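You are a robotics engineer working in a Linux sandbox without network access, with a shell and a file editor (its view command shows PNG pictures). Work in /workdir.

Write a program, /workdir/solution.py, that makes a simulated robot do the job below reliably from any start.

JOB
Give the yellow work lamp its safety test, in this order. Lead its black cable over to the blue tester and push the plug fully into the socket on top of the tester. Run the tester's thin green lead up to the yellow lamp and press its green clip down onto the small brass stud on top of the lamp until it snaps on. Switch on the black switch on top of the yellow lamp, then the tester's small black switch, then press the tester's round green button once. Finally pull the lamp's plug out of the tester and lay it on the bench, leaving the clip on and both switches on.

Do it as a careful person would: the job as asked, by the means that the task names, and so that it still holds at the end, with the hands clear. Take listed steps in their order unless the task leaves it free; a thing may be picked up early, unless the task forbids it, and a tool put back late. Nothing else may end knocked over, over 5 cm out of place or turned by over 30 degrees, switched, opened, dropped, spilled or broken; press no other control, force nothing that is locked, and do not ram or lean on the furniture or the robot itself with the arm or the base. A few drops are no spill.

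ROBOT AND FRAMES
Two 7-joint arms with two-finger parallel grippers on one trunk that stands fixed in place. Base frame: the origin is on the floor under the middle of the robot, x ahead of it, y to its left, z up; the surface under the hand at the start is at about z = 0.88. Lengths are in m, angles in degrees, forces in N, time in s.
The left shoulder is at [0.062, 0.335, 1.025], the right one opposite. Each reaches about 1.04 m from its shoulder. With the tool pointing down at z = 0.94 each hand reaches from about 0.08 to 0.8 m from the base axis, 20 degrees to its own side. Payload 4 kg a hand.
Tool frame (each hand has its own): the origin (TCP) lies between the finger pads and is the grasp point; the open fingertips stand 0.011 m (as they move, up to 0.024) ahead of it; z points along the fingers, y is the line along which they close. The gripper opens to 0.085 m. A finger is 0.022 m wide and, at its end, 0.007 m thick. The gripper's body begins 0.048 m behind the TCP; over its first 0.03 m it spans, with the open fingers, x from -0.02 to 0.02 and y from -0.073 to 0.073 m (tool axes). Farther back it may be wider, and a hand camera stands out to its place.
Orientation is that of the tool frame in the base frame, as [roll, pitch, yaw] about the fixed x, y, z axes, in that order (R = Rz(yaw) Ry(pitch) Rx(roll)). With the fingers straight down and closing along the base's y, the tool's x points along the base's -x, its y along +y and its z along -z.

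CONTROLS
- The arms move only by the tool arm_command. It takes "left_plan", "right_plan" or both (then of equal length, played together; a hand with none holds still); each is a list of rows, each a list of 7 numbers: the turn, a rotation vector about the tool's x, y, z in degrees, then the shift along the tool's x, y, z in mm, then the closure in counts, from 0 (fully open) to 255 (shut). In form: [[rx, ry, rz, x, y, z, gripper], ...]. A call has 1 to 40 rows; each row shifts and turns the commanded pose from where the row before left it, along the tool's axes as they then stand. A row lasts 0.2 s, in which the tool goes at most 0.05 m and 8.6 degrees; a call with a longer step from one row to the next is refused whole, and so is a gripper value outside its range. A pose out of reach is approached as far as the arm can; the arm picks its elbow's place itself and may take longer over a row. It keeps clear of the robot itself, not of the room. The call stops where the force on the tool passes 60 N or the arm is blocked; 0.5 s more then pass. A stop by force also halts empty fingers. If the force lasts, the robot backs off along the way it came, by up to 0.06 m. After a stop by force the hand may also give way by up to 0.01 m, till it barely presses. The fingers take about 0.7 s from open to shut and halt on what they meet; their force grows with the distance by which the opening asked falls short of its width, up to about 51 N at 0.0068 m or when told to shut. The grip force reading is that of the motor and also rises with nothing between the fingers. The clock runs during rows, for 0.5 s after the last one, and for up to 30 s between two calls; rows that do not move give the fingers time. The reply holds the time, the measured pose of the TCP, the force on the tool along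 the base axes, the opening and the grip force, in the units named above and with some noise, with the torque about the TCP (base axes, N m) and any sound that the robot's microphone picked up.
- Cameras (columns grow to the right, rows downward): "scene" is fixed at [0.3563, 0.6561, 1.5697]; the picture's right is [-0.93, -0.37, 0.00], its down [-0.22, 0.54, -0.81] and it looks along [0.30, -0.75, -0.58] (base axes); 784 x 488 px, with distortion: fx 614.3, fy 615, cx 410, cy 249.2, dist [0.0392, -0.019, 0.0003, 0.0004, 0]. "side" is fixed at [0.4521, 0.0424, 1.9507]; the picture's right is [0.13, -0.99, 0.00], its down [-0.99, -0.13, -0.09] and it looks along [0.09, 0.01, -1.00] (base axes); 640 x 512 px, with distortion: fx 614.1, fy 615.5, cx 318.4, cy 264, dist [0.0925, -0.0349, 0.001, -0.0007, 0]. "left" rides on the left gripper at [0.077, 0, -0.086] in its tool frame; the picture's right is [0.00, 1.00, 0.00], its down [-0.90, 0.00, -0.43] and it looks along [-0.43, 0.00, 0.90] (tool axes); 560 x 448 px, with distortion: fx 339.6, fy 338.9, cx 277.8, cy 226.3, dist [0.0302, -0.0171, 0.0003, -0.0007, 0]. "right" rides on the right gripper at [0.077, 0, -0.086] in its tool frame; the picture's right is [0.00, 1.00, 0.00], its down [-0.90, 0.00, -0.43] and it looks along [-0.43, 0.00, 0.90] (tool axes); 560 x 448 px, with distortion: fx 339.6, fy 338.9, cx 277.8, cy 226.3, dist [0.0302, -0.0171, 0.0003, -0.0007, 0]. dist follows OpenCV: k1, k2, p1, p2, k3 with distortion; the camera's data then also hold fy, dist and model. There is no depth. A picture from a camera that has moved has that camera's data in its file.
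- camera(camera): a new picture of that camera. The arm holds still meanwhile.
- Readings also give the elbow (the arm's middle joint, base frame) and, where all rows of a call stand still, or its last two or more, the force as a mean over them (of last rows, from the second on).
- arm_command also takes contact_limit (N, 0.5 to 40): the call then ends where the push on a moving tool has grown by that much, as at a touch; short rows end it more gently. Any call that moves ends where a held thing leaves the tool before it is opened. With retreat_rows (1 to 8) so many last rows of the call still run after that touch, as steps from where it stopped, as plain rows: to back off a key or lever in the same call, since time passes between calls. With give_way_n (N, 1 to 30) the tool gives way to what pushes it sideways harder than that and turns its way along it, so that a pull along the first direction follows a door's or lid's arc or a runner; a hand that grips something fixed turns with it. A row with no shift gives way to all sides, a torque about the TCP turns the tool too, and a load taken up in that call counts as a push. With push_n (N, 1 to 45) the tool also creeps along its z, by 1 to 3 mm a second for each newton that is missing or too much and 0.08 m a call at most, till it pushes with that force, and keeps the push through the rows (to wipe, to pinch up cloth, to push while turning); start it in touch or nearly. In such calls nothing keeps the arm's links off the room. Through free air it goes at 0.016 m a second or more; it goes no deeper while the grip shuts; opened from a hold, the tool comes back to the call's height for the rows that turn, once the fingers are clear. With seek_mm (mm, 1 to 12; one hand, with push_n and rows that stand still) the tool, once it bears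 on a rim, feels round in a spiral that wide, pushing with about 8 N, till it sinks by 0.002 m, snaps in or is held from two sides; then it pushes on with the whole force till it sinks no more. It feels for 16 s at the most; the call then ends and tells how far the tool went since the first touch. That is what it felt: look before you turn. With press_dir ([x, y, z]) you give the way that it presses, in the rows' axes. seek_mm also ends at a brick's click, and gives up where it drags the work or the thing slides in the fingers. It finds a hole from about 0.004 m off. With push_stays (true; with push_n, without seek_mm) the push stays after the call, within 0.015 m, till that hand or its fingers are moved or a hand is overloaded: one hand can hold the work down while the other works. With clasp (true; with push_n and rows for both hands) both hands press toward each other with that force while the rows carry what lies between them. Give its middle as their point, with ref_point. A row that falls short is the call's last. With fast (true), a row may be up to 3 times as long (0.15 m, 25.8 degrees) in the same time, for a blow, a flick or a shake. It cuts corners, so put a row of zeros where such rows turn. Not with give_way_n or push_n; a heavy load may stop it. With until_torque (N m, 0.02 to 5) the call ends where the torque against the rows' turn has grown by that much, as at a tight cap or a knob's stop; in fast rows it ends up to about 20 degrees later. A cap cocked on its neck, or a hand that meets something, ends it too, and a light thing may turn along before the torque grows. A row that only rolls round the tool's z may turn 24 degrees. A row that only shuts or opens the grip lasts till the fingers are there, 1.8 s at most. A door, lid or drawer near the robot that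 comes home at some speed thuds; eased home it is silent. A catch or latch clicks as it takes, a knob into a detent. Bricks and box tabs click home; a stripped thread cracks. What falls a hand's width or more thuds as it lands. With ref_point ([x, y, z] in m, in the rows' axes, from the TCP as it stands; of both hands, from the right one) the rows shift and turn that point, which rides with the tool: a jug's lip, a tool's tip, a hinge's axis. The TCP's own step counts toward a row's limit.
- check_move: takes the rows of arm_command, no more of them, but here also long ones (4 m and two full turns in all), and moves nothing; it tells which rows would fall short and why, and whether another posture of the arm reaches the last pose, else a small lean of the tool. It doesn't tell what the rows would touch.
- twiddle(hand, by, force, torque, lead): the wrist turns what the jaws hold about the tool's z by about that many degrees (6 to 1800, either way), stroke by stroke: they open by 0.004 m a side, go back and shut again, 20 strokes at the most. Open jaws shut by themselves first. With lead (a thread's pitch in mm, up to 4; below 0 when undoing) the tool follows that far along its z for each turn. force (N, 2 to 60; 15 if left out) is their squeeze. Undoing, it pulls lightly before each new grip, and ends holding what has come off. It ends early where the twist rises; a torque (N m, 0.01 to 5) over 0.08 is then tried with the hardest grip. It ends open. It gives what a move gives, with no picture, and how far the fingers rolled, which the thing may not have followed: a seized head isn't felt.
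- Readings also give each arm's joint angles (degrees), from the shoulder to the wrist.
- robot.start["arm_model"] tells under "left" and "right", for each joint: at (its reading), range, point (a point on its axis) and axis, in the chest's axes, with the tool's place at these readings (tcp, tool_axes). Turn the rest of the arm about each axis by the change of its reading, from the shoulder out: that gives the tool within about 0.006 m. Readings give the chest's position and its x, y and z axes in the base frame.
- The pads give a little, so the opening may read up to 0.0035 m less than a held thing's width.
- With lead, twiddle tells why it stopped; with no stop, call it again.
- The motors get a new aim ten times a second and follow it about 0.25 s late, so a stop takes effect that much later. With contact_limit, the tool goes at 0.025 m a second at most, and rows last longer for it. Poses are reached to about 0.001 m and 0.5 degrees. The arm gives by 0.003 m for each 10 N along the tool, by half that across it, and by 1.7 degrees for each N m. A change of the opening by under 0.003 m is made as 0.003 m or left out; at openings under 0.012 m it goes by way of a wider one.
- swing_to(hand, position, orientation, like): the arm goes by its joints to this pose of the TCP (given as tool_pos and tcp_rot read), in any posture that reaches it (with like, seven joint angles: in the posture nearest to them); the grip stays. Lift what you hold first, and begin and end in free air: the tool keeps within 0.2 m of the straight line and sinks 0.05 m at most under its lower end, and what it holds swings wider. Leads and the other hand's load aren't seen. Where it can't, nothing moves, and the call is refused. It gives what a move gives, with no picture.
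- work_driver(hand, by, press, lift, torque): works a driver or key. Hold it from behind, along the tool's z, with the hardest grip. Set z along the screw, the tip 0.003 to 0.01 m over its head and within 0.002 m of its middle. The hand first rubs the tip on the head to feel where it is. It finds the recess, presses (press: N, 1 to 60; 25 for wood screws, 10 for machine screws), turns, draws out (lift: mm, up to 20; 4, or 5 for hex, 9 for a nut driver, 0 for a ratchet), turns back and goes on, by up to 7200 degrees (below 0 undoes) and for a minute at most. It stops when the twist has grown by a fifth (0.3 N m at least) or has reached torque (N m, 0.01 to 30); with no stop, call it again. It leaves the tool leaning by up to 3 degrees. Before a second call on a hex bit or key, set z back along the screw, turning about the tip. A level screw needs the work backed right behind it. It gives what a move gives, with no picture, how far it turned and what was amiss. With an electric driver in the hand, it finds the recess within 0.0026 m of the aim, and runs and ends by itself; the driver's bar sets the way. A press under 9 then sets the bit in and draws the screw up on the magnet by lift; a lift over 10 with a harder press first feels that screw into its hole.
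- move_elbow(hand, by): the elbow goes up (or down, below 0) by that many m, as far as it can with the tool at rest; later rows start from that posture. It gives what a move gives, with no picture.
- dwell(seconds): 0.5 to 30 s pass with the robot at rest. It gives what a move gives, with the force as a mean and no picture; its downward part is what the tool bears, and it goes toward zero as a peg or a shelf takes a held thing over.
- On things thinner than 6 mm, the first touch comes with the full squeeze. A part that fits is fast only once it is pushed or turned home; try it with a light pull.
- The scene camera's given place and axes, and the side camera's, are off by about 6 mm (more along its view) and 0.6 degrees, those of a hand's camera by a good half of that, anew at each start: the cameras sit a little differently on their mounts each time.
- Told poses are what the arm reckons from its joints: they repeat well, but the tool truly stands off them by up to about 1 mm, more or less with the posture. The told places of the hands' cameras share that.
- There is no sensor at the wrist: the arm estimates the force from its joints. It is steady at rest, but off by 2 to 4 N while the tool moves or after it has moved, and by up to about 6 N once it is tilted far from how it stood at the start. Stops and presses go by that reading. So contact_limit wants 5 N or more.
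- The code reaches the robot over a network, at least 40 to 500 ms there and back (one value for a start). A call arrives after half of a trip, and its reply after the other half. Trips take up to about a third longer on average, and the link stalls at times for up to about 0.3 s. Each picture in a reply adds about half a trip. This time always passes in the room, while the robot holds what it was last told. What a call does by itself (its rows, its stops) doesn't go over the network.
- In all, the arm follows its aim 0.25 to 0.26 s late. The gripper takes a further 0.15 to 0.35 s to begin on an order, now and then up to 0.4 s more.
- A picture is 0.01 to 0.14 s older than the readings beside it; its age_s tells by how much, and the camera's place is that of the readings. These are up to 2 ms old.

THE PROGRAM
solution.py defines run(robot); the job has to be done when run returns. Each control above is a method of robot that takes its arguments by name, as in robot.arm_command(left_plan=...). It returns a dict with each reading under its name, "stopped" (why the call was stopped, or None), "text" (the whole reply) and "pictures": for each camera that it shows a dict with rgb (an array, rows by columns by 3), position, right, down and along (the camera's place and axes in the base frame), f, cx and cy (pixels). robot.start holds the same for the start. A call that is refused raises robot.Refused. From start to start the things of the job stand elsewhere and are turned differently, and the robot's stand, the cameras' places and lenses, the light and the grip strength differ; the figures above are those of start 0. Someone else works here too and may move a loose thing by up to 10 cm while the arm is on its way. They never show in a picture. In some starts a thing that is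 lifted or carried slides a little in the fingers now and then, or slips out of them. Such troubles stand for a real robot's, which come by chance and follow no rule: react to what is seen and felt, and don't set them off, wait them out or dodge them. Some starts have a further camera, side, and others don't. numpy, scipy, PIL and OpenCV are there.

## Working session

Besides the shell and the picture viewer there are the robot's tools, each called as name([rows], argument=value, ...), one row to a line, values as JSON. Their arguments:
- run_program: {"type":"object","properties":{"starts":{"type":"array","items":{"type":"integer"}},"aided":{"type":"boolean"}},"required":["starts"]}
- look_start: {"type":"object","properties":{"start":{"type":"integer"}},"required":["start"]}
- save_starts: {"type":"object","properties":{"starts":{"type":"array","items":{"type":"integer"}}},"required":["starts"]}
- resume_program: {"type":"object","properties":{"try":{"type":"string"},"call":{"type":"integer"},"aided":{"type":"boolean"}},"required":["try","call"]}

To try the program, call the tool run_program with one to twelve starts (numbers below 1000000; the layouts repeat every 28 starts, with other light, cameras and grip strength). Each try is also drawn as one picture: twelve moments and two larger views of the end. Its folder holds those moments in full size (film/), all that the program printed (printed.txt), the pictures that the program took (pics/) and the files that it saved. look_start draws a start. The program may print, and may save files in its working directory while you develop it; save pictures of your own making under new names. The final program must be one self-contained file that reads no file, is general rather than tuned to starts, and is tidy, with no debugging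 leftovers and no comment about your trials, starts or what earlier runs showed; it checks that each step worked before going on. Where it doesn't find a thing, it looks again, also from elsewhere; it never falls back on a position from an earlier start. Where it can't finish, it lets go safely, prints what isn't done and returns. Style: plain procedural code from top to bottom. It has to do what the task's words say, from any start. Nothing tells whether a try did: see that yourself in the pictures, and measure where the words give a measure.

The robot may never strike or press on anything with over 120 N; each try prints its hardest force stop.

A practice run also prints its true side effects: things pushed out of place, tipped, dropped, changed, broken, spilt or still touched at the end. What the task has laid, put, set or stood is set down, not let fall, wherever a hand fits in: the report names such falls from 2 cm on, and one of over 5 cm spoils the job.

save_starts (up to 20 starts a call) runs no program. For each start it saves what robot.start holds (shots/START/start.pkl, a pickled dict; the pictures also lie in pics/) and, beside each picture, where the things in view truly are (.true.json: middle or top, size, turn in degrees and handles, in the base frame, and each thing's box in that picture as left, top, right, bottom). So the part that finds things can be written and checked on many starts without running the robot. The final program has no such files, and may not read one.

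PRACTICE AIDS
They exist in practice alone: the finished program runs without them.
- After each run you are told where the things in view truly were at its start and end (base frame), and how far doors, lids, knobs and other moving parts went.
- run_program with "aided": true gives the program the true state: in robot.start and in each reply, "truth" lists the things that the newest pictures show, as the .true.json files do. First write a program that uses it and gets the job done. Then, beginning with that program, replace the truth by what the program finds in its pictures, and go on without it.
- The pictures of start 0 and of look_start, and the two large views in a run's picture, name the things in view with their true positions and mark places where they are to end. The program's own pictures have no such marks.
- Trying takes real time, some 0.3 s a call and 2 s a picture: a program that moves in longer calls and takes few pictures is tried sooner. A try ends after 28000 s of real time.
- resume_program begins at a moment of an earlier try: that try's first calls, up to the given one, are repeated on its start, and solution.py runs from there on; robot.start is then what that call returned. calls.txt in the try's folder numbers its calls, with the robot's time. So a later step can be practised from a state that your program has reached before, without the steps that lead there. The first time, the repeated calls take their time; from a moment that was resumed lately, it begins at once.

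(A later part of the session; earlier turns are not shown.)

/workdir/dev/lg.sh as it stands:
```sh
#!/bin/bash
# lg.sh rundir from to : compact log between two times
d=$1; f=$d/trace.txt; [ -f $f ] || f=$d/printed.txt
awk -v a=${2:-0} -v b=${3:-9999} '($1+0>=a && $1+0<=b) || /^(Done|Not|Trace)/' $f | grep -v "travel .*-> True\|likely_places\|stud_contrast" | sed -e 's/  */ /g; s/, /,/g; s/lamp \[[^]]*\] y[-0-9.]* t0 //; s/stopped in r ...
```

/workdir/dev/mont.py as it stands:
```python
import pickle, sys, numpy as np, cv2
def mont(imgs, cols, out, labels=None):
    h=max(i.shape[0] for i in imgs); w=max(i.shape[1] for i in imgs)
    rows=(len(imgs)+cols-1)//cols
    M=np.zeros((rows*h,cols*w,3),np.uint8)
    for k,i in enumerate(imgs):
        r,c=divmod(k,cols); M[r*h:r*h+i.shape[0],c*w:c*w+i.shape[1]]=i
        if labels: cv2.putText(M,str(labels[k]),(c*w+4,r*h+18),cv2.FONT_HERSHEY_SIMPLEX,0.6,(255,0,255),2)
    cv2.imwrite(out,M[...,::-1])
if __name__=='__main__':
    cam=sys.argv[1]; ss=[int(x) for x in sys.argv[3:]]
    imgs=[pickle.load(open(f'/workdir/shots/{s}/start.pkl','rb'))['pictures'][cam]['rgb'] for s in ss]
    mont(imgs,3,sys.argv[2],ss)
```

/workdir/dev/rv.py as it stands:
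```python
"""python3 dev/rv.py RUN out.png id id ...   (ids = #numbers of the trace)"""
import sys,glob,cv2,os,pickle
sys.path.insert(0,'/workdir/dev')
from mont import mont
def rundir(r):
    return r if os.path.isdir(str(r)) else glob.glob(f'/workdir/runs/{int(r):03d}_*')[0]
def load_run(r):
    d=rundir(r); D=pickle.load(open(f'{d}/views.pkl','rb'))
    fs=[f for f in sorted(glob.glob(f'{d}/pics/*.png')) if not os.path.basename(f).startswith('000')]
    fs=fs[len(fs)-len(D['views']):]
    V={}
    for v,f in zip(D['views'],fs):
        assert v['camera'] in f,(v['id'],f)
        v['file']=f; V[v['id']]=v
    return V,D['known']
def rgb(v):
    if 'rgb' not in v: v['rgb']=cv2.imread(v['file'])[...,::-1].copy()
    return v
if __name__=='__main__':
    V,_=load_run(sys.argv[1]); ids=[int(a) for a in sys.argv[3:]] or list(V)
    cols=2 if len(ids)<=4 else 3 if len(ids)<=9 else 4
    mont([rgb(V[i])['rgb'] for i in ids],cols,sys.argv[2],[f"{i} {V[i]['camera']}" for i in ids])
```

```bash
cd /workdir; dev/lg.sh runs/012_start1 42 125; dev/lg.sh runs/012_start1 215 300 | grep -v ^Done
```

```text
Done: find the tester and the lamp
 42.4 #20 arm_c L 20 [871.3,65.3,971.8] [179.9,-40,-14.6] q [15,56,-12,45,19,41,-13] F [0,-0.6,-1.5] w 0.0852 
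 42.4 #21 pic left plug [0.926,0.038,0.902] y-175.0 t1 clip [0.57,0.12,0.897] y-90.0 t0
 45.7 #22 arm_c L 7 [875.8,112.5,942.7] [179.8,-60,-44.6] q [-19,70,-60,61,22,19,40] F [-1.6,0.4,-1.5] w 0.0852 
 49.8 #23 move_ L 0 [875.8,112,942] [179.8,-60.1,-44.6] q [-4,58,-15,62,-65,29,97] F [-2,-0.1,-0.2] w 0.0852 
 49.8 #24 pic left plug [0.926,0.038,0.902] y-175.0 t1 clip [0.57,0.12,0.897] y-90.0 t0
 49.8 pose_in (v21,v24) plug [0.935,0.04,0.912] -> ([[925.8,36.8,912] [1.8,-0.6,-175.4]],0.885)
 49.8 find_loose -> True cpu 1.3
 49.8 take_hold plug G
 49.8 plan_carry plug G -> ((left,[[22.4,-0,18.8] [180,-50,180]]),(left,[[25.3,-0,14.6] [180,-60,180]]),(left,[[22.4,0,18.8] [180,50,0]]))
 53.8 #25 arm_c L 11 [863.1,34.8,968.1] [177.1,-49.6,7.1] q [49,64,60,54,-42,35,-16] F [-1.8,2.1,-1.1] w 0.0624 
 56.9 #26 move_ L 0 [863.6,35,967.9] [177.2,-49.6,7.1] q [36,56,19,52,19,31,-49] F [-1,1.5,-0.8] w 0.0624 
 56.9 #27 pic left plug [0.926,0.038,0.902] y-175.0 t1 clip [0.57,0.12,0.897] y-90.0 t0
 56.9 fit (v27) [[925.8,36.8,912] [1.8,-0.6,-175.4]] (14,8,5..5) -> ([[925.8,36.9,911.6] [1.5,-0.5,-175.4]],0.887)
 60.5 #28 arm_c L 14 {'contact_limit': 12} [905.3,37.2,931] [177.2,-49.6,7.1] q [32,64,17,41,17,34,-47] F [-0.7,2.9,1.8] w 0.0624 
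 62.4 #29 arm_c L 1 [905.2,37.4,931.7] [177.2,-49.6,7.1] q [32,64,17,41,17,34,-47] F [-0.7,3.1,1.7] w 0.04 
 62.4 take_hold -> left
 62.4 insert_plug left
 64.0 #30 arm_c L 5 [904.8,37.5,971.5] [177.1,-49.6,7.1] q [31,62,16,38,16,39,-44] F [-0.5,-0.4,-0.2] w 0.04 
 64.0 best_goal left plug G -> [[648.4,-195,988.9] [-0,0,89.8]]
 64.0 lead_round_lamp left [[648.4,-195,988.9] [-0,0,89.8]]
 64.0 lead_round_lamp -> True
 69.1 #31 arm_c L 20 [650.5,-171.2,1051.4] [-179.8,-50.1,-89.9] q [9,60,-55,42,5,60,58] F [-0.9,1.1,-1.1] w 0.04 
 71.3 #32 move_ L 0 [650.7,-171.5,1050.8] [-179.8,-50,-89.8] q [18,54,-20,43,-31,63,73] F [-0.8,0,-2.4] w 0.04 
 74.9 #33 arm_c R 10 [532.5,-194.5,1104.9] [179.7,-60.1,0.3] q [-67,-20,-79,126,25,0,-47] F [0.9,-0.4,0] w 0.0852 
 74.9 ELBOW OFF 0.153 predicted [-31,1,-63,126,93,28,-111]
 80.2 #34 move_ R 0 [524.6,-199.3,1091] [178.4,-57,0.7] q [-64,-10,-85,126,79,12,-99] F [0.7,1.3,-0.4] w 0.0852 
 80.2 #35 pic right plug [0.651,-0.192,1.021] y90.0 t1 clip [0.57,0.12,0.897] y-90.0 t0
 80.2 #36 pic left plug [0.651,-0.192,1.021] y90.0 t1 clip [0.57,0.12,0.897] y-90.0 t0
 80.2 fit (v36,v35) [[650.4,-194.2,1032] [-0.1,0,90.3]] -> ([[651,-191.6,1031.9] [2.3,-1.2,90.4]],0.615)
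 81.8 #37 arm_c L 3 [649.3,-173.5,1032.7] [-176.6,-51.2,-92.4] q [16,53,-22,49,-32,57,78] F [-0.1,2.6,-3.9] w 0.04 
 82.8 #38 arm_c L 2 [646.7,-175.2,1031.5] [-176.1,-51.2,-93.1] q [16,53,-22,50,-32,56,78] F [-1.1,0.3,-4.3] w 0.04 
 82.8 push_plug_home left
 85.5 #39 arm_c L 15 {'contact_limit': 8} [647.3,-174.2,1020.8] [-175.9,-51.3,-93.2] q [16,54,-23,51,-32,55,80] F [-0.2,1.7,-2] w 0.04 ['STOP 10 (left hand)
 87.5 #40 arm_c L 7 {'push_n': 25} [647,-173.8,1015.1] [-175.1,-52,-93.7] q [15,54,-24,53,-33,53,81] F [-7.5,9.6,22.3] w 0.04 
 90.0 #41 arm_c L 7 {'push_n': 45} [647.8,-174.1,1011.1] [-175.2,-53.6,-93.8] q [14,54,-26,54,-34,52,83] F [-1.4,1.2,-2.2] w 0.0404 ['STOP 7 (left hand): the arm was blocked; the comma']
 92.0 #42 arm_c L 7 [647.7,-174.1,1011.1] [-175.1,-53.6,-93.9] q [14,54,-26,54,-34,52,83] F [-2.7,2.8,3] w 0.0404 
 93.7 #43 arm_c L 5 {'push_n': 2} [647.8,-174.1,1011.1] [-175.1,-53.6,-93.9] q [14,54,-26,54,-34,52,83] F [-2.4,2.5,0.9] w 0.0404 
 95.3 #44 arm_c L 1 [647.8,-174.1,1011.3] [-175.4,-53.6,-93.6] q [14,54,-26,54,-34,52,83] F [-1,-0.4,-0.8] w 0.054 
 97.1 #45 arm_c L 6 [647.5,-138,1049.1] [-174.6,-53.7,-94.2] q [10,50,-26,56,-34,55,83] F [0.3,-0.2,-1.3] w 0.054 
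 97.1 push_plug_home -> True
 97.1 insert_plug -> True cpu 1.0
 97.1 #46 pic left plug [0.65,-0.195,0.983] y90.0 t2 clip [0.57,0.12,0.897] y-90.0 t0
 97.1 #47 pic right plug [0.65,-0.195,0.983] y90.0 t2 clip [0.57,0.12,0.897] y-90.0 t0
 97.1 fit (v46,v47) [[649.3,-195,993.6] [-0.6,2.5,90.1]] (16,10,6..5) -> ([[649.4,-194.8,992.2] [0.3,1.1,90.3]],0.817)
 97.1 press_on_plug
 102.5 #48 arm_c L 18 [420.1,360.3,1271.9] [-179.6,-35.1,-0.4] q [-8,-16,1,88,-5,73,9] F [0.1,-0.1,0] w 0.054 
 107.0 #49 arm_c R 11 [649.9,-195.7,1078.9] [179.8,-0.1,0] q [-160,-47,-147,32,-24,105,-2] F [-0.4,-0.3,1.1] w 0.0 
 108.4 #50 arm_c R 4 [649.7,-195.8,1039.8] [179.7,-0.1,0] q [-157,-46,-142,42,-26,97,1] F [0.9,1.2,1.5] w 0.0 
 110.5 #51 arm_c R 12 {'contact_limit': 10} [649.8,-195.3,1029.7] [179.7,-0.2,0] q [-156,-47,-142,44,-27,96,2] F [-0.5,-0.2,3] w 0.0 ['STOP 8 (right hand)
 112.6 #52 arm_c R 7 {'push_n': 25} [649.1,-196.1,1029.3] [179.9,-0.9,0] q [-156,-46,-141,45,-27,94,2] F [-3.1,-0.4,24.8] w 0.0 
 114.6 #53 arm_c R 7 {'push_n': 45} [649.4,-196.7,1024.5] [-179.9,-1.1,0] q [-155,-46,-141,47,-27,93,3] F [-6.9,-1.2,45.2] w 0.0 ['heard: snap']
 116.2 #54 arm_c R 5 {'push_n': 2} [649.8,-196.6,1024.6] [179.7,-0.2,-0.1] q [-156,-47,-140,45,-28,95,2] F [-2.2,-1.4,3.5] w 0.0 
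 118.0 #55 arm_c R 5 [650,-195.9,1092.6] [179.7,-0.1,0] q [-160,-48,-140,28,-30,109,-1] F [0.1,-0.3,0.9] w 0.0 
 118.0 press_on_plug -> None cpu 1.1
 118.0 #56 pic left plug [0.65,-0.195,0.979] y90.0 t0 lamp [0.545,0.397,0.967] y105.0 t0
 118.0 #57 pic right plug [0.65,-0.195,0.979] y90.0 t0 lamp [0.545,0.397,0.967] y105.0 t0
 118.0 fit (v56,v57) [[649.4,-194.8,992.2] [0.3,1.1,90.3]] (16,10,6..5) -> ([[649.5,-195.1,987.3] [-0,0.3,90.6]],0.753)
Done: plug the lamp into the tester
 118.0 find_loose clip
 122.3 #58 arm_c R 12 [421.6,-359.7,1268.7] [-180,-34.9,0.1] q [-135,19,-146,88,16,74,-9] F [1.4,0.8,0.6] w 0.0 
 123.5 #59 move_ R 0 [421.5,-359.7,1268.6] [-179.8,-34.9,0] q [-142,18,-149,88,13,73,-5] F [1.2,-0.4,0.6] w 0.0 
Done: snap the clip onto the stud
Done: switch the lamp on
Done: switch the tester on
Done: press the test button
Done: unplug the lamp and lay the plug on the bench
 215.3 #109 arm_c L 1 [510.4,175.2,909.9] [176.6,23.5,-15] q [8,48,-17,65,6,91,-9] F [-0.2,0.7,-0.7] w 0.0221 
 215.3 take_hold -> left cpu 0.5
 215.3 snap_clip left
 217.0 #110 arm_c L 5 [510.1,175.3,949.9] [176.6,23.4,-15] q [8,46,-17,61,6,97,-9] F [-1.4,0.6,-1.9] w 0.0221 
 217.0 check_lamp left arr(2,4)
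 220.2 #111 arm_c L 10 [503.7,409.7,1165] [179.9,-20.1,-14.6] q [-27,6,-11,82,-10,75,32] F [-0.7,-1.6,-0.7] w 0.0221 
 220.2 #112 pic left plug [0.65,-0.195,0.979] y90.0 t0 clip [0.505,0.41,1.14] y-39.0 t51
 220.2 fit (v112) [[545,398.3,880] [-0,-0,104.9]] -> ([[545.6,396.5,880.1] [-0,-0,104.6]],0.925)
 220.2 check_lamp -> v112 cpu 0.5
 220.2 best_goal left clip G -> [[535.5,435.2,1071.1] [0,0,70]]
 223.7 #113 arm_c L 11 [523.6,450.6,1105] [179.7,-70.2,-49.4] q [-58,27,-9,100,-65,83,127] F [-0.5,0.3,-0.7] w 0.0221 
 223.7 #114 pic left plug [0.65,-0.195,0.979] y90.0 t0 clip [0.536,0.436,1.089] y-65.0 t1
 223.7 fit (v114) [[536.3,435.6,1091.9] [-0.1,0.2,70.3]] -> ([[536.8,436.4,1090.4] [0.4,-0.9,70.5]],0.817)
 224.9 #115 arm_c L 2 [523.3,449.4,1094.5] [177.6,-71.4,-47.7] q [-58,29,-9,101,-66,83,129] F [-1.1,1,1] w 0.0221 
 225.9 #116 arm_c L 2 [521.8,449.7,1092.8] [178.2,-70.9,-48.6] q [-58,29,-9,101,-65,83,129] F [-1.1,0.9,-0.2] w 0.0221 
 227.0 #117 arm_c L 2 [523.1,449.4,1093.6] [178.3,-70.9,-48.7] q [-58,29,-9,101,-65,83,129] F [0.5,0.6,0.2] w 0.0221 
 228.0 #118 arm_c L 2 [522.1,449.9,1093.7] [178.2,-70.9,-48.6] q [-58,29,-9,101,-65,83,129] F [-0.3,2,-0.2] w 0.0221 
 230.0 #119 arm_c L 12 {'contact_limit': 6} [522.2,450,1087.8] [178.4,-71.2,-48.8] q [-58,30,-9,102,-66,83,130] F [-0.2,0.5,-1] w 0.0221 ['STOP 7 (left hand)
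 232.1 #120 arm_c L 7 {'push_n': 18} [522.1,450.5,1086.3] [179,-72,-49.5] q [-58,30,-9,102,-66,83,131] F [-2,2.4,16.4] w 0.0221 ['heard: snap']
 233.7 #121 arm_c L 5 {'push_n': 2} [522.4,450.3,1086.5] [178.1,-71.4,-48.3] q [-58,30,-9,102,-66,83,130] F [0.1,2.6,2.5] w 0.0221 
 234.9 #122 arm_c L 1 [522.1,450.3,1085.3] [177.7,-71.1,-47.9] q [-58,30,-9,102,-66,82,130] F [0.4,2.3,-1.5] w 0.0384 
 236.7 #123 arm_c L 6 [494.4,483,1115] [177.9,-71,-48] q [-62,28,-8,98,-63,89,127] F [-0.7,0.2,-0.7] w 0.0384 
 236.7 snap_clip -> True cpu 1.0
 236.7 #124 pic left plug [0.65,-0.195,0.979] y90.0 t0 clip [0.535,0.436,1.071] y-66.0 t0
 236.7 fit (v124) [[535.5,435.2,1071.1] [0,0,70]] (12,8,5..5) -> ([[535.5,435.3,1071.7] [0.1,-0.6,62.6]],0.840)
 236.7 clip_is_on v124 -> True
 236.7 switch_on lamp
 236.7 turn_lever left lamp arr(6,4,4)
 241.8 #125 arm_c L 18 [561.2,373.1,1118.2] [158,16.4,-131.1] q [4,34,-12,54,31,105,118] F [0.1,-1.3,-0.7] w 0.0223 
 241.8 #126 pic left plug [0.65,-0.195,0.979] y90.0 t0 clip [0.535,0.436,1.071] y-66.0 t0
 241.8 fit (v126) [[545.6,396.5,880.1] [-0,-0,104.6]] -> ([[545.7,393.8,880.1] [-0,-0,104.5]],0.531)
 244.5 #127 arm_c L 9 {'contact_limit': 8} [557.1,389,1081.9] [158,16.4,-131] q [2,33,-12,62,31,98,116] F [0.2,1.6,0.6] w 0.0223 
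 245.7 #128 arm_c L 1 [556.5,389.6,1082.5] [158,16.4,-130.9] q [2,33,-12,62,31,98,116] F [-0.6,3.8,2.8] w 0.0139 
 249.0 #129 arm_c L 13 [532.9,382.3,1079.3] [-163.4,49.6,-108.6] q [14,11,-10,111,63,60,58] F [1.3,4.5,2.2] w 0.0139 
 250.2 #130 arm_c L 1 [532,382.2,1079.2] [-164.2,49.6,-109.2] q [14,11,-10,111,63,60,58] F [0.4,1.3,1.5] w 0.0223 ['heard: click']
 251.6 #131 arm_c L 4 [511.4,358,1104.6] [-164.1,49.6,-109.3] q [17,8,-12,109,59,66,60] F [-0.1,3.1,-1.7] w 0.0223 
 251.6 #132 pic left plug [0.65,-0.195,0.979] y90.0 t0 clip [0.536,0.434,1.071] y-64.0 t0
 251.6 fit (v132) [[545.7,393.8,1051.1] [30,-0,104.5]] (4,2) -> ([[544.4,394.3,1049.9] [30.1,0.3,104.7]],0.341)
 251.6 fit (v132) [[545.7,393.8,1051.1] [-30,-0,104.5]] (4,2) -> ([[546.2,393.3,1050.8] [-30,-0.2,105.1]],0.943)
 251.6 switch_is_on v132 [[545.7,393.8,1051.1] [-0,-0,104.5]] -> True
 251.6 turn_lever -> True
 251.6 switch_on -> True cpu 0.8
 251.6 switch_on tester
 257.1 #133 arm_c L 19 [420.4,360.3,1269.1] [-179.9,-34.7,-0.1] q [-1,-16,5,88,-2,73,6] F [0.3,1.1,-1.2] w 0.0223 
 257.1 turn_lever right tester arr(6,4,4)
 261.2 #134 arm_c R 15 [566.8,-34,990.5] [179.5,-50,0.3] q [60,25,16,110,74,29,-109] F [0.9,-0.1,0.2] w 0.0221 
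 261.2 ELBOW OFF 0.071 predicted [37,25,-14,109,83,41,-114]
 263.9 #135 arm_c R 10 {'contact_limit': 8} [598,-34.8,965.5] [179.5,-50,0.3] q [57,30,18,108,78,24,-113] F [-0.3,1,1.3] w 0.0221 
 265.4 #136 arm_c R 1 [597.8,-35.2,965.7] [-179.9,-50.2,-0.3] q [58,30,19,108,79,24,-114] F [-0.2,0,1.1] w 0.012 
 268.7 #137 arm_c R 13 [621.2,-35.3,974.4] [179.8,-4.7,0.1] q [22,47,-18,51,16,80,-36] F [-0.9,-3,3.5] w 0.012 
 269.9 #138 arm_c R 1 [620.7,-34.2,972.7] [179.7,-4.9,-0.2] q [22,47,-18,51,16,80,-37] F [-0.2,0.6,1.1] w 0.0216 ['heard: click']
 271.4 #139 arm_c R 4 [617.8,-34.9,1013.5] [179.8,-5,-0.3] q [22,46,-18,46,16,86,-36] F [-0.3,0,0] w 0.0216 
 271.4 #140 pic right plug [0.65,-0.195,0.979] y90.0 t0 clip [0.536,0.434,1.071] y-64.0 t0
 271.4 fit (v140) [[618.9,-34.9,940.8] [30,-0,-90.2]] (4,2) -> ([[618.9,-34.9,940.8] [30,-0,-90.2]],0.000)
 271.4 fit (v140) [[618.9,-34.9,940.8] [-30,-0,-90.2]] (4,2) -> ([[619.4,-35.2,940.7] [-30.6,0.3,-90.4]],0.697)
 271.4 switch_is_on v140 [[618.9,-34.9,940.8] [0,-0,-90.2]] -> True
 271.4 turn_lever -> True cpu 0.7
 271.4 switch_on -> True cpu 1.5
 271.4 run_test
 273.3 #141 arm_c R 4 [618.1,-89.7,1022] [-179.9,-0.3,0.2] q [16,45,-19,45,14,91,-30] F [-0.5,-0.6,1.2] w 0.0 
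 273.3 #142 pic right plug [0.65,-0.195,0.979] y90.0 t0 clip [0.536,0.434,1.071] y-64.0 t0
 273.3 display 1.0
 274.9 #143 arm_c R 4 [618.9,-89.6,982.2] [180,-0.3,0.2] q [16,46,-19,51,14,84,-30] F [-0.8,-0.2,1.4] w 0.0 
 277.6 #144 arm_c R 12 {'contact_limit': 12} [618.7,-89.2,969.1] [180,-0.3,0.2] q [16,46,-18,53,14,82,-30] F [-0.3,-0.8,2.7] w 0.0 ['heard: click','STOP 10 (right hand)
 279.0 #145 arm_c R 4 [618.3,-90.1,1020.3] [-179.9,0.4,-0.4] q [17,46,-18,44,13,92,-30] F [-0.6,-0.8,1.9] w 0.0 
 279.0 #146 pic right plug [0.65,-0.195,0.979] y90.0 t0 clip [0.536,0.434,1.071] y-64.0 t0
 279.0 display 0.39
 281.8 #147 dwell L 0 [420.5,360.2,1268.9] [-179.8,-34.6,-0.2] q [-1,-16,5,88,-2,73,7] F [-0.5,1.8,-0.4] w 0.0223 
 281.8 #148 pic right plug [0.65,-0.195,0.979] y90.0 t0 clip [0.536,0.434,1.071] y-64.0 t0
 281.8 display 0.6
 281.8 run_test -> True
 281.8 unplug
 281.8 take_hold plug G
 281.8 plan_carry plug G -> ((right,[[0,7.8,13.5] [-180,-30,-90]]),(right,[[0,10.8,12.9] [-180,-40,-90]]),(left,[[0,10.8,12.9] [-180,-40,-90]])..30)
 284.8 #149 arm_c R 8 [613.7,-195.6,1047.4] [179.8,-29.7,0.3] q [8,18,-14,92,22,43,-32] F [0.5,1.3,1] w 0.0624 
 284.8 #150 pic right plug [0.65,-0.195,0.979] y90.0 t0 clip [0.536,0.434,1.071] y-64.0 t0
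 284.8 fit (v150) [[649.5,-195.1,987.3] [-0,0.3,90.6]] (14,8,5..5) -> ([[649.1,-194.9,986.8] [-0.1,0.4,90.2]],0.781)
 288.5 #151 arm_c R 14 {'contact_limit': 12} [641.1,-195,998.9] [179.7,-29.6,0.3] q [9,24,-12,93,24,37,-35] F [-0.5,-0.8,1.8] w 0.0624 
 289.9 #152 arm_c R 1 [640.9,-195.1,1000.6] [179.8,-29.8,0.2] q [9,24,-12,93,24,37,-35] F [-1.2,0.3,4] w 0.036 
 289.9 take_hold -> right cpu 0.6
 292.9 #153 arm_c R 12 [640.4,-194.7,1051.7] [179.7,-29,0.6] q [8,22,-14,86,20,46,-30] F [-0.2,2.1,-7] w 0.036 ['heard: pop']
 292.9 #154 pic right plug [0.65,-0.192,1.041] y91.0 t2 clip [0.536,0.434,1.071] y-64.0 t0
 292.9 fit (v154) [[648,-194.7,1038] [1,0.3,90.5]] -> ([[649.2,-192.3,1049.3] [-1.6,-0.5,90.8]],0.609)
 292.9 lay_down right plug
 292.9 best_goal right plug G -> [[798.9,-25.5,910.8] [0,0,90]]
 296.7 #155 arm_c R 13 [794.3,-29.2,941.1] [178.9,-28.5,-0.4] q [25,57,-10,41,26,59,-38] F [-0.1,-0.5,-1.1] w 0.036 
 296.7 travel right [[790.1,-27.7,933.5] [179.1,-27.4,0]] [[0.005,-0.002,0.01,0.028]] -> False
 296.7 lay_down -> False
 298.3 #156 arm_c R 1 [794.2,-29.4,941.2] [179.1,-28.1,-0.4] q [24,57,-10,40,26,60,-37] F [-0.4,-0.4,0.9] w 0.0852 
```

View /workdir/runs/012_start1/film.png

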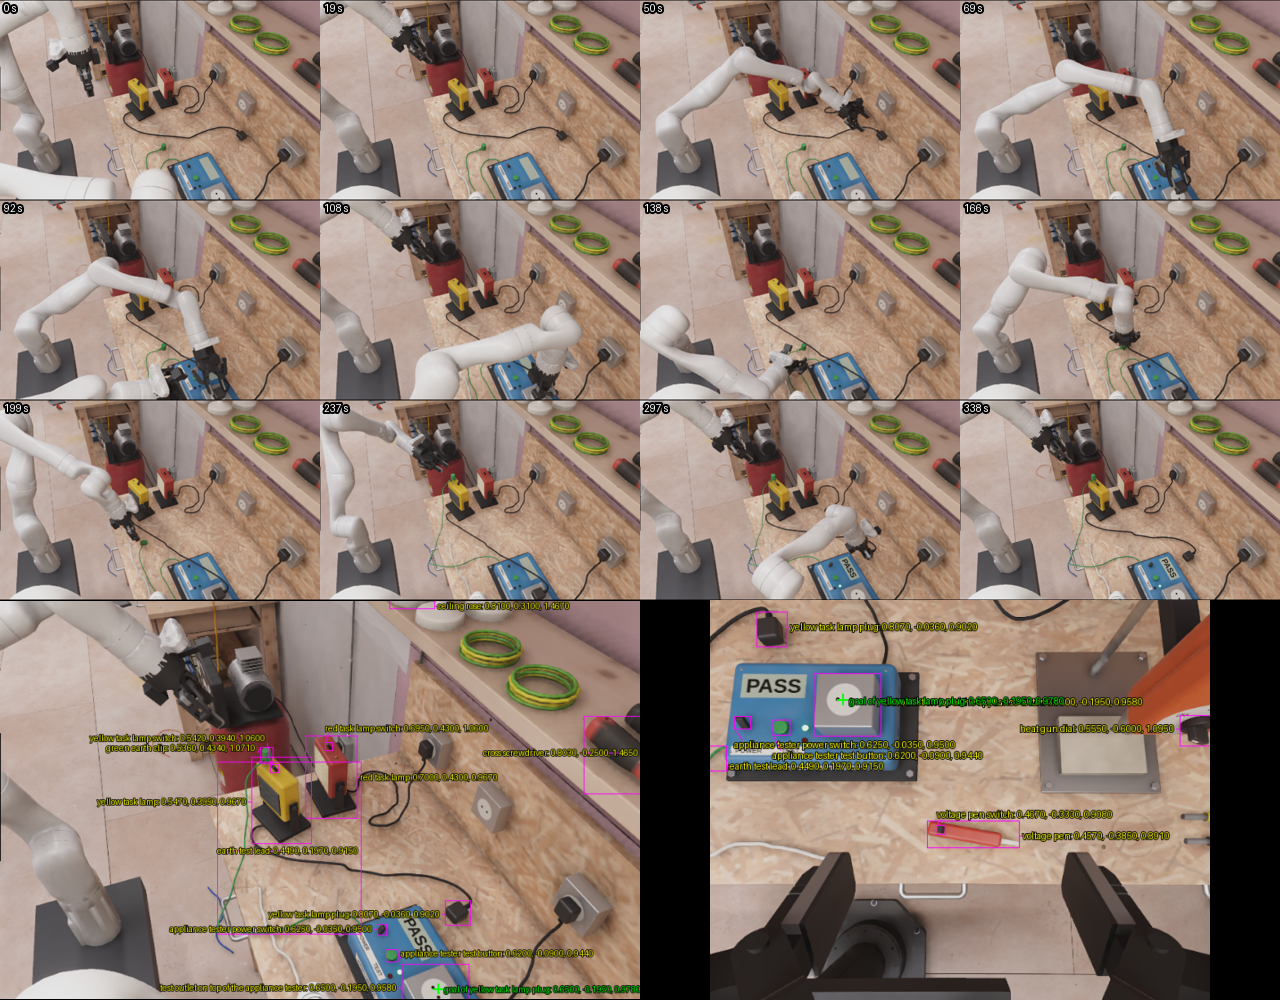

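```bash
cd /workdir; W=170 dev/lg.sh runs/012_start1 125 215 | grep -v "^Done\|pic scene\|pic side\|arm_c LR\|fit (v.*\.\.8)" | sed 's/plug \[0.65,-0.195,0.979\] y90.0 t0//'
```

```text
 130.9 #60 swing R 0 [420.4,-359.8,1270] [179.8,-34.8,-0.1] q [-8,-16,1,88,-5,73,9] F [-0.6,-0.8,0.7] w 0.0 
 134.6 #61 arm_c L 13 [527,125.9,991.2] [-179.7,-20.2,-0.4] q [17,20,-17,98,22,48,-44] F [-2.4,0.2,-0.2] w 0.0852 
 134.6 #62 pic left  clip [0.57,0.12,0.897] y-90.0 t0
 137.9 #63 arm_c L 10 [504.7,60.6,941.7] [179.6,-60.3,45.1] q [74,47,23,90,46,69,-128] F [-0.1,1.8,2.6] w 0.0852 
 137.9 ELBOW OFF 0.051 predicted [65,46,7,89,54,76,-134]
 139.1 #64 move_ L 0 [504.7,60.5,941.9] [179.6,-60.2,45] q [70,46,16,90,50,72,-131] F [-0.6,0.9,1.4] w 0.0852 
 139.1 #65 pic left  clip [0.57,0.12,0.897] y-90.0 t0
 139.1 pose_in (v62,v65) clip [0.571,0.121,0.912] -> ([[569.7,120,897.2] [-0.7,-0.1,-89.5]],0.748)
 139.1 find_loose -> True cpu 1.9
 139.1 take_hold clip G
 139.1 plan_carry clip G -> ((left,[[2.3,-0.8,19.7] [-180,-10,160]]),(left,[[-5,1.8,20.5] [180,-20,-20]]),(left,[[5,-1.8,20.5] [-180,-20,160]])..42)
 143.1 #66 arm_c L 10 [567.1,110.7,972.3] [-179.5,-9.8,70.2] q [31,38,4,67,8,77,-100] F [-0.8,-1.5,-1.8] w 0.042 
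 143.1 #67 pic left  clip [0.57,0.12,0.897] y-90.0 t0
 143.1 fit (v67) [[569.7,120,897.2] [-0.7,-0.1,-89.5]] (14,8,5..5) -> ([[569.9,119.7,897.4] [-0.5,0.5,-89.6]],0.650)
 146.2 #68 arm_c L 12 {'contact_limit': 12} [570.9,114.8,936.5] [179.6,-10.4,70] q [31,39,4,72,8,70,-100] F [0.2,-1.4,3.8] w 0.0424 ['STOP 11 (left hand)
 147.0 #69 arm_c L 1 [569.8,115.1,936.4] [-179.8,-10.3,69.9] q [31,39,4,72,8,71,-100] F [2.1,-1.8,3.7] w 0.0424 
 148.8 #70 arm_c L 6 [566.4,108.4,992.5] [-179.4,-10.5,69.8] q [32,37,5,64,8,81,-99] F [-0.5,0.2,0.9] w 0.042 
 148.8 take_hold -> None cpu 0.9
 148.8 find_loose clip
 150.8 #71 arm_c L 4 [549.4,85.9,990.8] [179.9,-20.1,60.2] q [41,36,6,70,17,77,-100] F [-0.8,1.4,1.3] w 0.0852 
 150.8 #72 pic left  clip [0.57,0.12,0.897] y-90.0 t0
 153.4 #73 arm_c L 7 [505.4,58.2,940.3] [-179.9,-60.2,45] q [71,47,18,89,49,72,-130] F [0.5,2.5,1.6] w 0.0852 
 153.4 #74 pic left  clip [0.57,0.12,0.897] y-90.0 t0
 153.4 pose_in (v72,v74) clip [0.571,0.121,0.898] -> ([[569.3,119.7,897.7] [-0.3,-0.7,-90.7]],0.803)
 153.4 find_loose -> True cpu 1.3
 153.4 take_hold clip G
 153.4 plan_carry clip G -> ((left,[[2.3,-0.8,19.7] [-180,-10,160]]),(left,[[-5,1.8,20.5] [180,-20,-20]]),(left,[[5,-1.8,20.5] [-180,-20,160]])..42)
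 157.3 #75 arm_c L 10 [566,109.1,971.6] [179.9,-9.1,69.3] q [32,37,6,69,6,76,-98] F [-0.4,-0.4,1.8] w 0.0424 
 157.3 #76 pic left  clip [0.57,0.12,0.897] y-90.0 t0
 157.3 fit (v76) [[569.3,119.7,897.7] [-0.3,-0.7,-90.7]] (14,8,5..5) -> ([[569.8,119.8,897.9] [-0.3,-0.3,-90.4]],0.649)
 160.7 #77 arm_c L 13 {'contact_limit': 12} [573.6,113.7,926] [178.6,-9.5,69.9] q [31,39,6,74,6,67,-99] F [4.1,-2.5,10.9] w 0.0444 
 166.3 #78 arm_c L 1 [574.1,114.5,931] [178.5,-9.6,70.2] q [31,39,6,74,6,68,-99] F [3.1,-0.7,18] w 0.0248 
 166.3 take_hold -> left cpu 0.8
 166.3 snap_clip left
 168.0 #79 arm_c L 5 [570.1,114.5,957.3] [179.9,-9.4,69.9] q [30,38,5,70,7,74,-98] F [0.7,-4.5,0.6] w 0.0048 
 168.0 snap_clip -> False
 168.0 put_away left clip
 170.6 #80 arm_c L 1 [570.4,113.9,956.5] [179.8,-9.3,70.1] q [31,38,5,70,6,74,-99] F [0.6,-1.2,-1] w 0.0852 
 172.5 #81 arm_c L 6 [566.6,109.7,1016.8] [-179.8,-9.7,70] q [31,36,5,62,6,84,-98] F [-0.7,-0.1,-1.1] w 0.0852 
 172.5 survey
 176.1 #82 arm_c L 13 [420.1,360.3,1274.1] [-179.3,-35,-0.4] q [23,-18,18,88,9,74,-4] F [0.2,-1.4,-1.2] w 0.0852 
 178.3 #83 swing L 0 [419.9,359.9,1269.4] [-179.8,-34.8,-0.1] q [-8,-16,1,88,-5,73,9] F [-1,-0.7,1.1] w 0.0852 
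 181.9 #87 pic left  clip [0.495,0.179,0.891] y-115.0 t94
 181.9 #88 pic right  clip [0.495,0.179,0.891] y-115.0 t94
 185.3 #90 pic left  clip [0.495,0.179,0.891] y-115.0 t94
 185.3 #91 pic right  clip [0.495,0.179,0.891] y-115.0 t94
 187.6 #93 pic left  clip [0.495,0.179,0.891] y-115.0 t94
 187.6 #94 pic right  clip [0.495,0.179,0.891] y-115.0 t94
 189.8 #96 pic left  clip [0.495,0.179,0.891] y-115.0 t94
 189.8 #97 pic right  clip [0.495,0.179,0.891] y-115.0 t94
 191.6 find_lamp (v84,v85,v87..10)
 191.6 find_lamp -> True
 191.6 survey -> None cpu 0.9
 191.6 put_away -> None cpu 0.9
 191.6 find_loose clip
 195.0 #99 swing R 0 [420.1,-360.4,1270.2] [-179.9,-34.8,-0.1] q [-8,-16,1,88,-5,73,9] F [0.2,0.1,1.2] w 0.0852 
 198.6 #100 arm_c L 11 [458.3,178.6,991.7] [179.7,-20.1,0.1] q [-20,15,-56,111,32,47,-54] F [-0.9,0.1,0.2] w 0.0852 
 199.9 #101 move_ L 0 [458.7,179.1,991.6] [179.7,-20.1,0.1] q [-13,12,-47,112,28,46,-49] F [-0.4,0,-2.2] w 0.0852 
 199.9 #102 pic left  clip [0.495,0.179,0.891] y-115.0 t94
 203.4 #103 arm_c L 10 [455.9,98.5,942.3] [179.4,-60.1,60.7] q [56,47,-8,87,52,92,-145] F [-0.9,2.6,1.7] w 0.0852 
 203.4 ELBOW OFF 0.038 predicted [49,49,-20,87,57,97,-149]
 203.4 #104 pic left  clip [0.495,0.179,0.891] y-115.0 t94
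 203.4 pose_in (v102,v104) clip [0.497,0.18,0.898] -> ([[495.2,178.8,890.9] [94,-27,73.8]],0.765)
 203.4 find_loose -> True cpu 1.4
 203.4 take_hold clip G
 203.4 plan_carry clip G -> ((left,[[9.8,17,13.1] [-180,-70,-120]]))
 208.2 #105 arm_c L 16 [531.8,173.2,961.3] [176.4,23.4,-15.6] q [1,53,-39,53,20,104,-18] F [2.3,-0.8,-1.1] w 0.042 
 209.9 #106 move_ L 0 [532.2,173,961.3] [176.5,23.4,-15.5] q [9,49,-17,53,6,102,-8] F [0.8,0.4,-1.7] w 0.042 
 209.9 #107 pic left  clip [0.495,0.179,0.891] y-115.0 t94
 209.9 fit (v107) [[495.2,178.8,890.9] [94,-27,73.8]] (14,8,5..5) -> ([[495,178.2,889.8] [94.1,-26.8,74.3]],0.814)
 213.5 #108 arm_c L 14 {'contact_limit': 12} [510.3,175.2,909.7] [176.6,23.5,-15] q [8,48,-17,65,6,91,-9] F [-0.4,0.2,-0.8] w 0.042 
```

```bash
cd /workdir; python3 dev/rv.py runs/012_start1 /tmp/a.png 62 67 72 76 102 107
```

```text
(no output)
```

View /tmp/a.png

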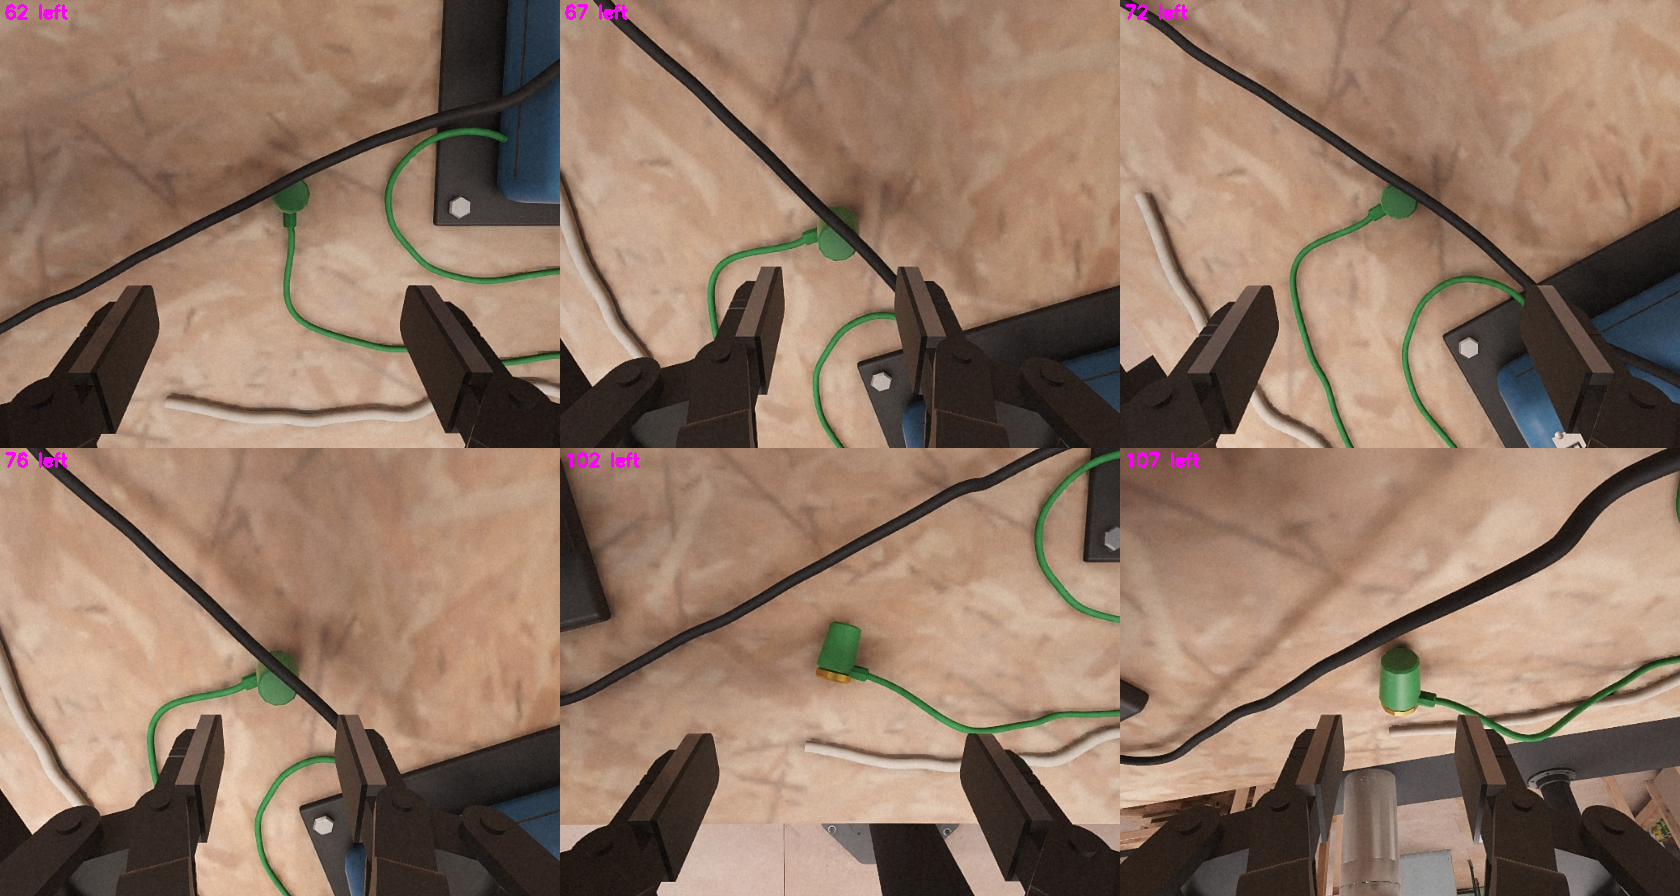

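```bash
cd /workdir; python3 dev/rv.py runs/012_start15 /tmp/a.png 4 7 10 13 16 11 14 17; grep "likely_places" runs/012_start15/printed.txt | head -6 | cut -c1-250;  W=170 dev/lg.sh runs/012_start23 35 160 | grep -v "^Done\|pic scene\|pic side\|arm_c LR\|fit (v.*\.\.8)" | sed 's/clip \[0.52,0.12,0.897\] y-90.0 t0//'
```

```text
  31.3      likely_places (v4,v5,v7..10) yellow (1.045) -> ([[720.0, 75.0, 1045.0] [0.0, 0.0, 170.0]])
  31.3    likely_places (v4,v5,v7..10) red (1.045) -> ([[655.0, 375.0, 1045.0] [0.0, 0.0, 90.0]])
  31.3    likely_places (v4,v5,v7..10) blue (0.940) -> ([[600.0, -165.0, 940.0] [0.0, 0.0, 90.0]])
  31.3    likely_places (v4,v5,v7..10) black [0.898, 0.912, 0.96] -> ([[620.0, 415.0, 912.0] [0.0, 0.0, 0.0]],[[620.0, 330.0, 898.0] [0.0, 0.0, 0.0]],[[665.0, 60.0, 898.0] [0.0, 0.0, 0.0]]..4)
  44.8    likely_places (v21,v24) black [0.898, 0.912, 0.96] -> ([[620.0, 340.0, 898.0] [0.0, 0.0, 0.0]],[[615.0, 495.0, 960.0] [0.0, 0.0, 0.0]])
  44.8    likely_places (v4,v5,v7..10) black [0.898, 0.912, 0.96] -> ([[620.0, 415.0, 912.0] [0.0, 0.0, 0.0]],[[620.0, 330.0, 898.0] [0.0, 0.0, 0.0]],[[665.0, 60.0, 898.0] [0.0, 0.0, 0.0]]..4)
 36.4 #16 pic left
 36.4 #17 pic right
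 39.8 find_lamp (v4,v5,v7..10)
 39.8 find_lamp -> True
 39.8 survey -> None cpu 1.8
 39.8 find_tester
 39.8 find_tester -> True
 39.8 find_loose plug
 44.3 #19 swing L 0 [420.3,360,1270.2] [179.9,-35.1,0] q [-7,-16,2,89,-5,73,9] F [-0.5,1.7,-1.1] w 0.0853 
 49.1 #20 arm_c R 16 [739.4,-95.4,1007.2] [-179.9,-20.5,-0.3] q [16,47,-16,47,21,69,-30] F [0.6,0,-0.5] w 0.0853 
 49.1 #21 pic right plug [0.782,-0.098,0.902] y-144.0 t8 
 53.1 #22 arm_c R 10 [713.8,-30.2,954.9] [179.8,-59.8,-44.8] q [51,64,15,45,48,77,-103] F [-0.3,-0.2,1.7] w 0.0853 
 53.1 #23 pic right plug [0.782,-0.098,0.902] y-144.0 t8 
 53.1 pose_in (v21,v23) plug [0.785,-0.095,0.912] -> ([[781.9,-97.1,911.1] [6.8,0.6,-143.8]],0.896)
 53.1 find_loose -> True cpu 1.2
 53.1 take_hold plug G
 53.1 plan_carry plug G -> ((left,[[-0,-7.8,13.5] [180,-30,90]]),(left,[[-0,-10.8,12.9] [180,-40,90]]),(right,[[18.8,-0,22.4] [180,-40,180]]))
 59.1 #24 arm_c R 17 [420.7,-360.8,1270.9] [179.9,-34.9,0.1] q [19,-17,17,88,6,73,-2] F [0,0.3,-0.8] w 0.0853 
 61.5 #25 swing R 0 [419.6,-359.8,1270] [179.8,-34.8,0] q [-6,-16,2,88,-4,73,8] F [0.1,0.3,0] w 0.0853 
 67.5 #26 arm_c L 18 [756.2,-61.8,967.3] [-179.4,-36.8,-54] q [15,53,-19,52,-4,44,33] F [2,0.5,0.7] w 0.0624 
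 67.5 #27 pic left plug [0.782,-0.098,0.902] y-144.0 t8 
 67.5 fit (v27) [[781.9,-97.1,911.1] [6.8,0.6,-143.8]] (14,8,5..5) -> ([[779.9,-96.6,910.8] [7,0.7,-144]],0.941)
 71.9 #28 arm_c L 13 {'contact_limit': 12} [773.7,-87.9,922.7] [-179.1,-36.9,-54.6] q [18,59,-18,47,-3,43,33] F [1.9,1.9,0.8] w 0.0624 
 74.4 #29 arm_c L 1 [774.1,-87.8,923.4] [-179.1,-37.1,-54.6] q [18,59,-18,47,-3,43,33] F [1.9,2.1,3] w 0.0359 
 74.4 take_hold -> left cpu 1.2
 74.4 insert_plug left
 77.2 #30 arm_c L 5 [774.3,-87.8,961.9] [-179,-37,-54.6] q [18,57,-18,43,-3,48,32] F [1.3,0.6,-1.9] w 0.0359 
 77.2 best_goal left plug G -> [[600.2,-194.6,988.8] [0,-0.1,-90.1]]
 77.2 lead_round_lamp left [[600.2,-194.6,988.8] [0,-0.1,-90.1]]
 77.2 lead_round_lamp -> True
 81.7 #31 arm_c L 16 [592.7,-193.7,1043.2] [179.9,-29.9,0] q [58,52,15,33,11,76,-51] F [0.2,1.3,-2.2] w 0.0359 
 85.8 #32 arm_c R 12 [536.6,-305.1,1082.1] [179.3,-70.2,60.8] q [97,-48,104,111,-35,42,105] F [-1,0.6,-3.1] w 0.0853 
 85.8 ELBOW OFF 0.321 predicted [-7,28,39,111,-80,96,138]
 88.9 #33 move_ R 0 [536.5,-305.5,1082.4] [179.3,-70.2,60.8] q [124,-26,156,110,-65,72,131] F [-0.4,1.2,-3] w 0.0853 
 88.9 #34 pic right plug [0.604,-0.194,1.016] y-90.0 t6 lamp [0.477,0.39,0.967] y109.0 t0
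 88.9 #35 pic left plug [0.604,-0.194,1.016] y-90.0 t6 lamp [0.477,0.39,0.967] y109.0 t0
 88.9 fit (v35,v34) [[600.8,-193.6,1029.8] [-0.1,-0.1,-90]] -> ([[601.5,-193.8,1024.9] [1.8,0.2,-90.4]],0.776)
 91.7 #36 arm_c L 2 [592.6,-193.4,1029.8] [179.8,-28.1,0.5] q [57,53,15,32,10,77,-51] F [0.5,2.1,-1] w 0.0359 
 93.1 #37 arm_c L 2 [592.4,-194.8,1032.8] [179.5,-28.1,0.5] q [57,53,14,32,10,77,-51] F [-1,2.8,-2.8] w 0.0359 
 94.5 #38 arm_c L 2 [592.9,-194.5,1030.9] [179.5,-28,0.4] q [57,53,14,32,10,77,-51] F [-0.5,1.7,-1.4] w 0.0359 
 96.0 #39 arm_c L 2 [592.2,-193.9,1031] [179.5,-28.1,0.5] q [57,53,14,32,10,77,-51] F [-0.4,1.9,-1.6] w 0.0359 
 96.0 push_plug_home left
 98.6 #40 arm_c L 14 {'contact_limit': 8} [591.6,-193.5,1025] [179.5,-28.4,0.4] q [58,52,15,35,10,75,-52] F [0.6,1.4,0.9] w 0.0359 ['STOP 8 (left hand)
 103.6 #41 arm_c L 7 {'push_n': 15,'seek_mm': 6} [588.1,-193.6,1018.9] [179,-28.4,0.6] q [58,52,15,38,10,73,-52] F [0.2,1.3,0] w 0.0359 ['the left tool went since the fir
 106.0 #42 arm_c L 7 {'push_n': 25} [587.5,-193.4,1018.2] [178.5,-29.2,0.9] q [58,51,15,40,11,70,-53] F [-7,6.4,23.5] w 0.0359 
 108.9 #43 arm_c L 7 {'push_n': 45} [589.8,-193.2,1009.2] [177.8,-30,1.2] q [59,50,15,43,11,67,-54] F [-0.2,1.4,1.9] w 0.0359 ['STOP 7 (left hand): the arm was blocked; t
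 111.3 #44 arm_c L 7 [589.7,-193.2,1009.1] [177.8,-30.1,1.2] q [59,50,15,44,11,67,-54] F [-2.4,2.2,6.7] w 0.0359 
 113.3 #45 arm_c L 5 {'push_n': 2} [589.8,-193.2,1009.2] [177.8,-30,1.2] q [59,50,15,43,11,67,-54] F [-1.5,1.5,1.4] w 0.0359 
 115.0 #46 arm_c L 1 [591.2,-193.3,1009.1] [177.7,-30.2,1.2] q [59,50,15,44,11,67,-54] F [0.7,1.3,-0.7] w 0.0537 
 117.3 #47 arm_c L 6 [567.6,-192.4,1063.1] [177.7,-30.2,1.2] q [60,47,15,40,11,74,-54] F [0.9,1.4,-2.5] w 0.0537 
 117.3 push_plug_home -> True
 117.3 insert_plug -> True cpu 0.9
 117.3 #48 pic left plug [0.6,-0.195,0.983] y-90.0 t2 lamp [0.477,0.39,0.967] y109.0 t0
 117.3 #49 pic right plug [0.6,-0.195,0.983] y-90.0 t2 lamp [0.477,0.39,0.967] y109.0 t0
 117.3 fit (v48,v49) [[598.3,-194,990.8] [1.9,-1.6,-90.2]] (16,10,6..5) -> ([[598.7,-193.6,992.6] [5,-1.8,-90.4]],0.620)
 117.3 press_on_plug
 124.2 #50 arm_c L 19 [419.4,359.5,1269.9] [-180,-35.2,-0.2] q [22,-18,18,89,8,73,-3] F [1.3,1.5,-1.3] w 0.0537 
 126.8 #51 swing L 0 [420.2,359.9,1269.6] [-180,-35.1,-0.2] q [-7,-16,2,89,-5,72,9] F [0.4,0.8,-0.8] w 0.0537 
 132.0 #52 arm_c R 19 [597.9,-192.7,1081.1] [180,0,15] q [41,46,75,53,-47,106,27] F [0.6,1.1,-0.8] w 0.0 
 135.0 #53 move_ R 0 [597.9,-192.7,1081.2] [179.9,-0.2,15.1] q [26,36,26,52,-15,95,10] F [-0.1,0.6,-0.5] w 0.0 
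 136.8 #54 arm_c R 4 [598.3,-192.8,1040.6] [180,-0.1,15.1] q [26,36,25,59,-14,88,10] F [-0.3,0.7,-0.4] w 0.0 
 139.5 #55 arm_c R 12 {'contact_limit': 10} [598.3,-192.4,1029.4] [179.9,-0.4,15.1] q [26,36,25,61,-14,85,10] F [-0.5,0.9,0.6] w 0.0 ['STOP 8 (right hand)
 142.0 #56 arm_c R 7 {'push_n': 25} [597.9,-192.5,1029.2] [179.9,-1,15.1] q [27,35,25,62,-14,84,10] F [-4.9,0.3,25.9] w 0.0 
 144.4 #57 arm_c R 7 {'push_n': 45} [598,-193.5,1024.5] [179.9,-1.3,15.1] q [26,35,25,63,-14,83,11] F [-6.5,-0.6,44.3] w 0.0 ['heard: snap']
 146.4 #58 arm_c R 5 {'push_n': 2} [598.7,-193.1,1024.8] [179.9,-0.4,15.1] q [26,36,24,62,-14,84,10] F [-0.7,0.5,2.4] w 0.0 
 148.5 #59 arm_c R 5 [598,-192.5,1093.5] [179.9,-0.4,15.1] q [25,35,24,50,-14,96,9] F [-0.1,-0.3,-0.8] w 0.0 
 148.5 press_on_plug -> None cpu 1.0
 148.5 #60 pic left plug [0.6,-0.195,0.979] y-90.0 t0 lamp [0.477,0.39,0.967] y109.0 t0
 148.5 #61 pic right plug [0.6,-0.195,0.979] y-90.0 t0 lamp [0.477,0.39,0.967] y109.0 t0
 148.5 fit (v60,v61) [[598.7,-193.6,992.6] [5,-1.8,-90.4]] (16,10,6..5) -> ([[601.4,-194.6,988.9] [3.6,-1.5,-89.9]],0.760)
 148.5 find_loose clip
 153.9 #62 arm_c R 11 [419.5,-359.6,1269.1] [180,-35,0] q [31,-19,23,89,12,74,-8] F [-0.4,0.3,-0.9] w 0.0 
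 155.5 #63 move_ R 0 [420,-359.3,1269] [-180,-34.9,0] q [24,-18,19,89,9,73,-4] F [0,0.6,-1] w 0.0 
 158.0 #64 swing R 0 [419.9,-359.7,1270.6] [-180,-34.9,0] q [-7,-16,2,88,-5,73,9] F [0.2,0.9,-1.3] w 0.0 
Not done: unplug the lamp and lay the plug on the bench
```

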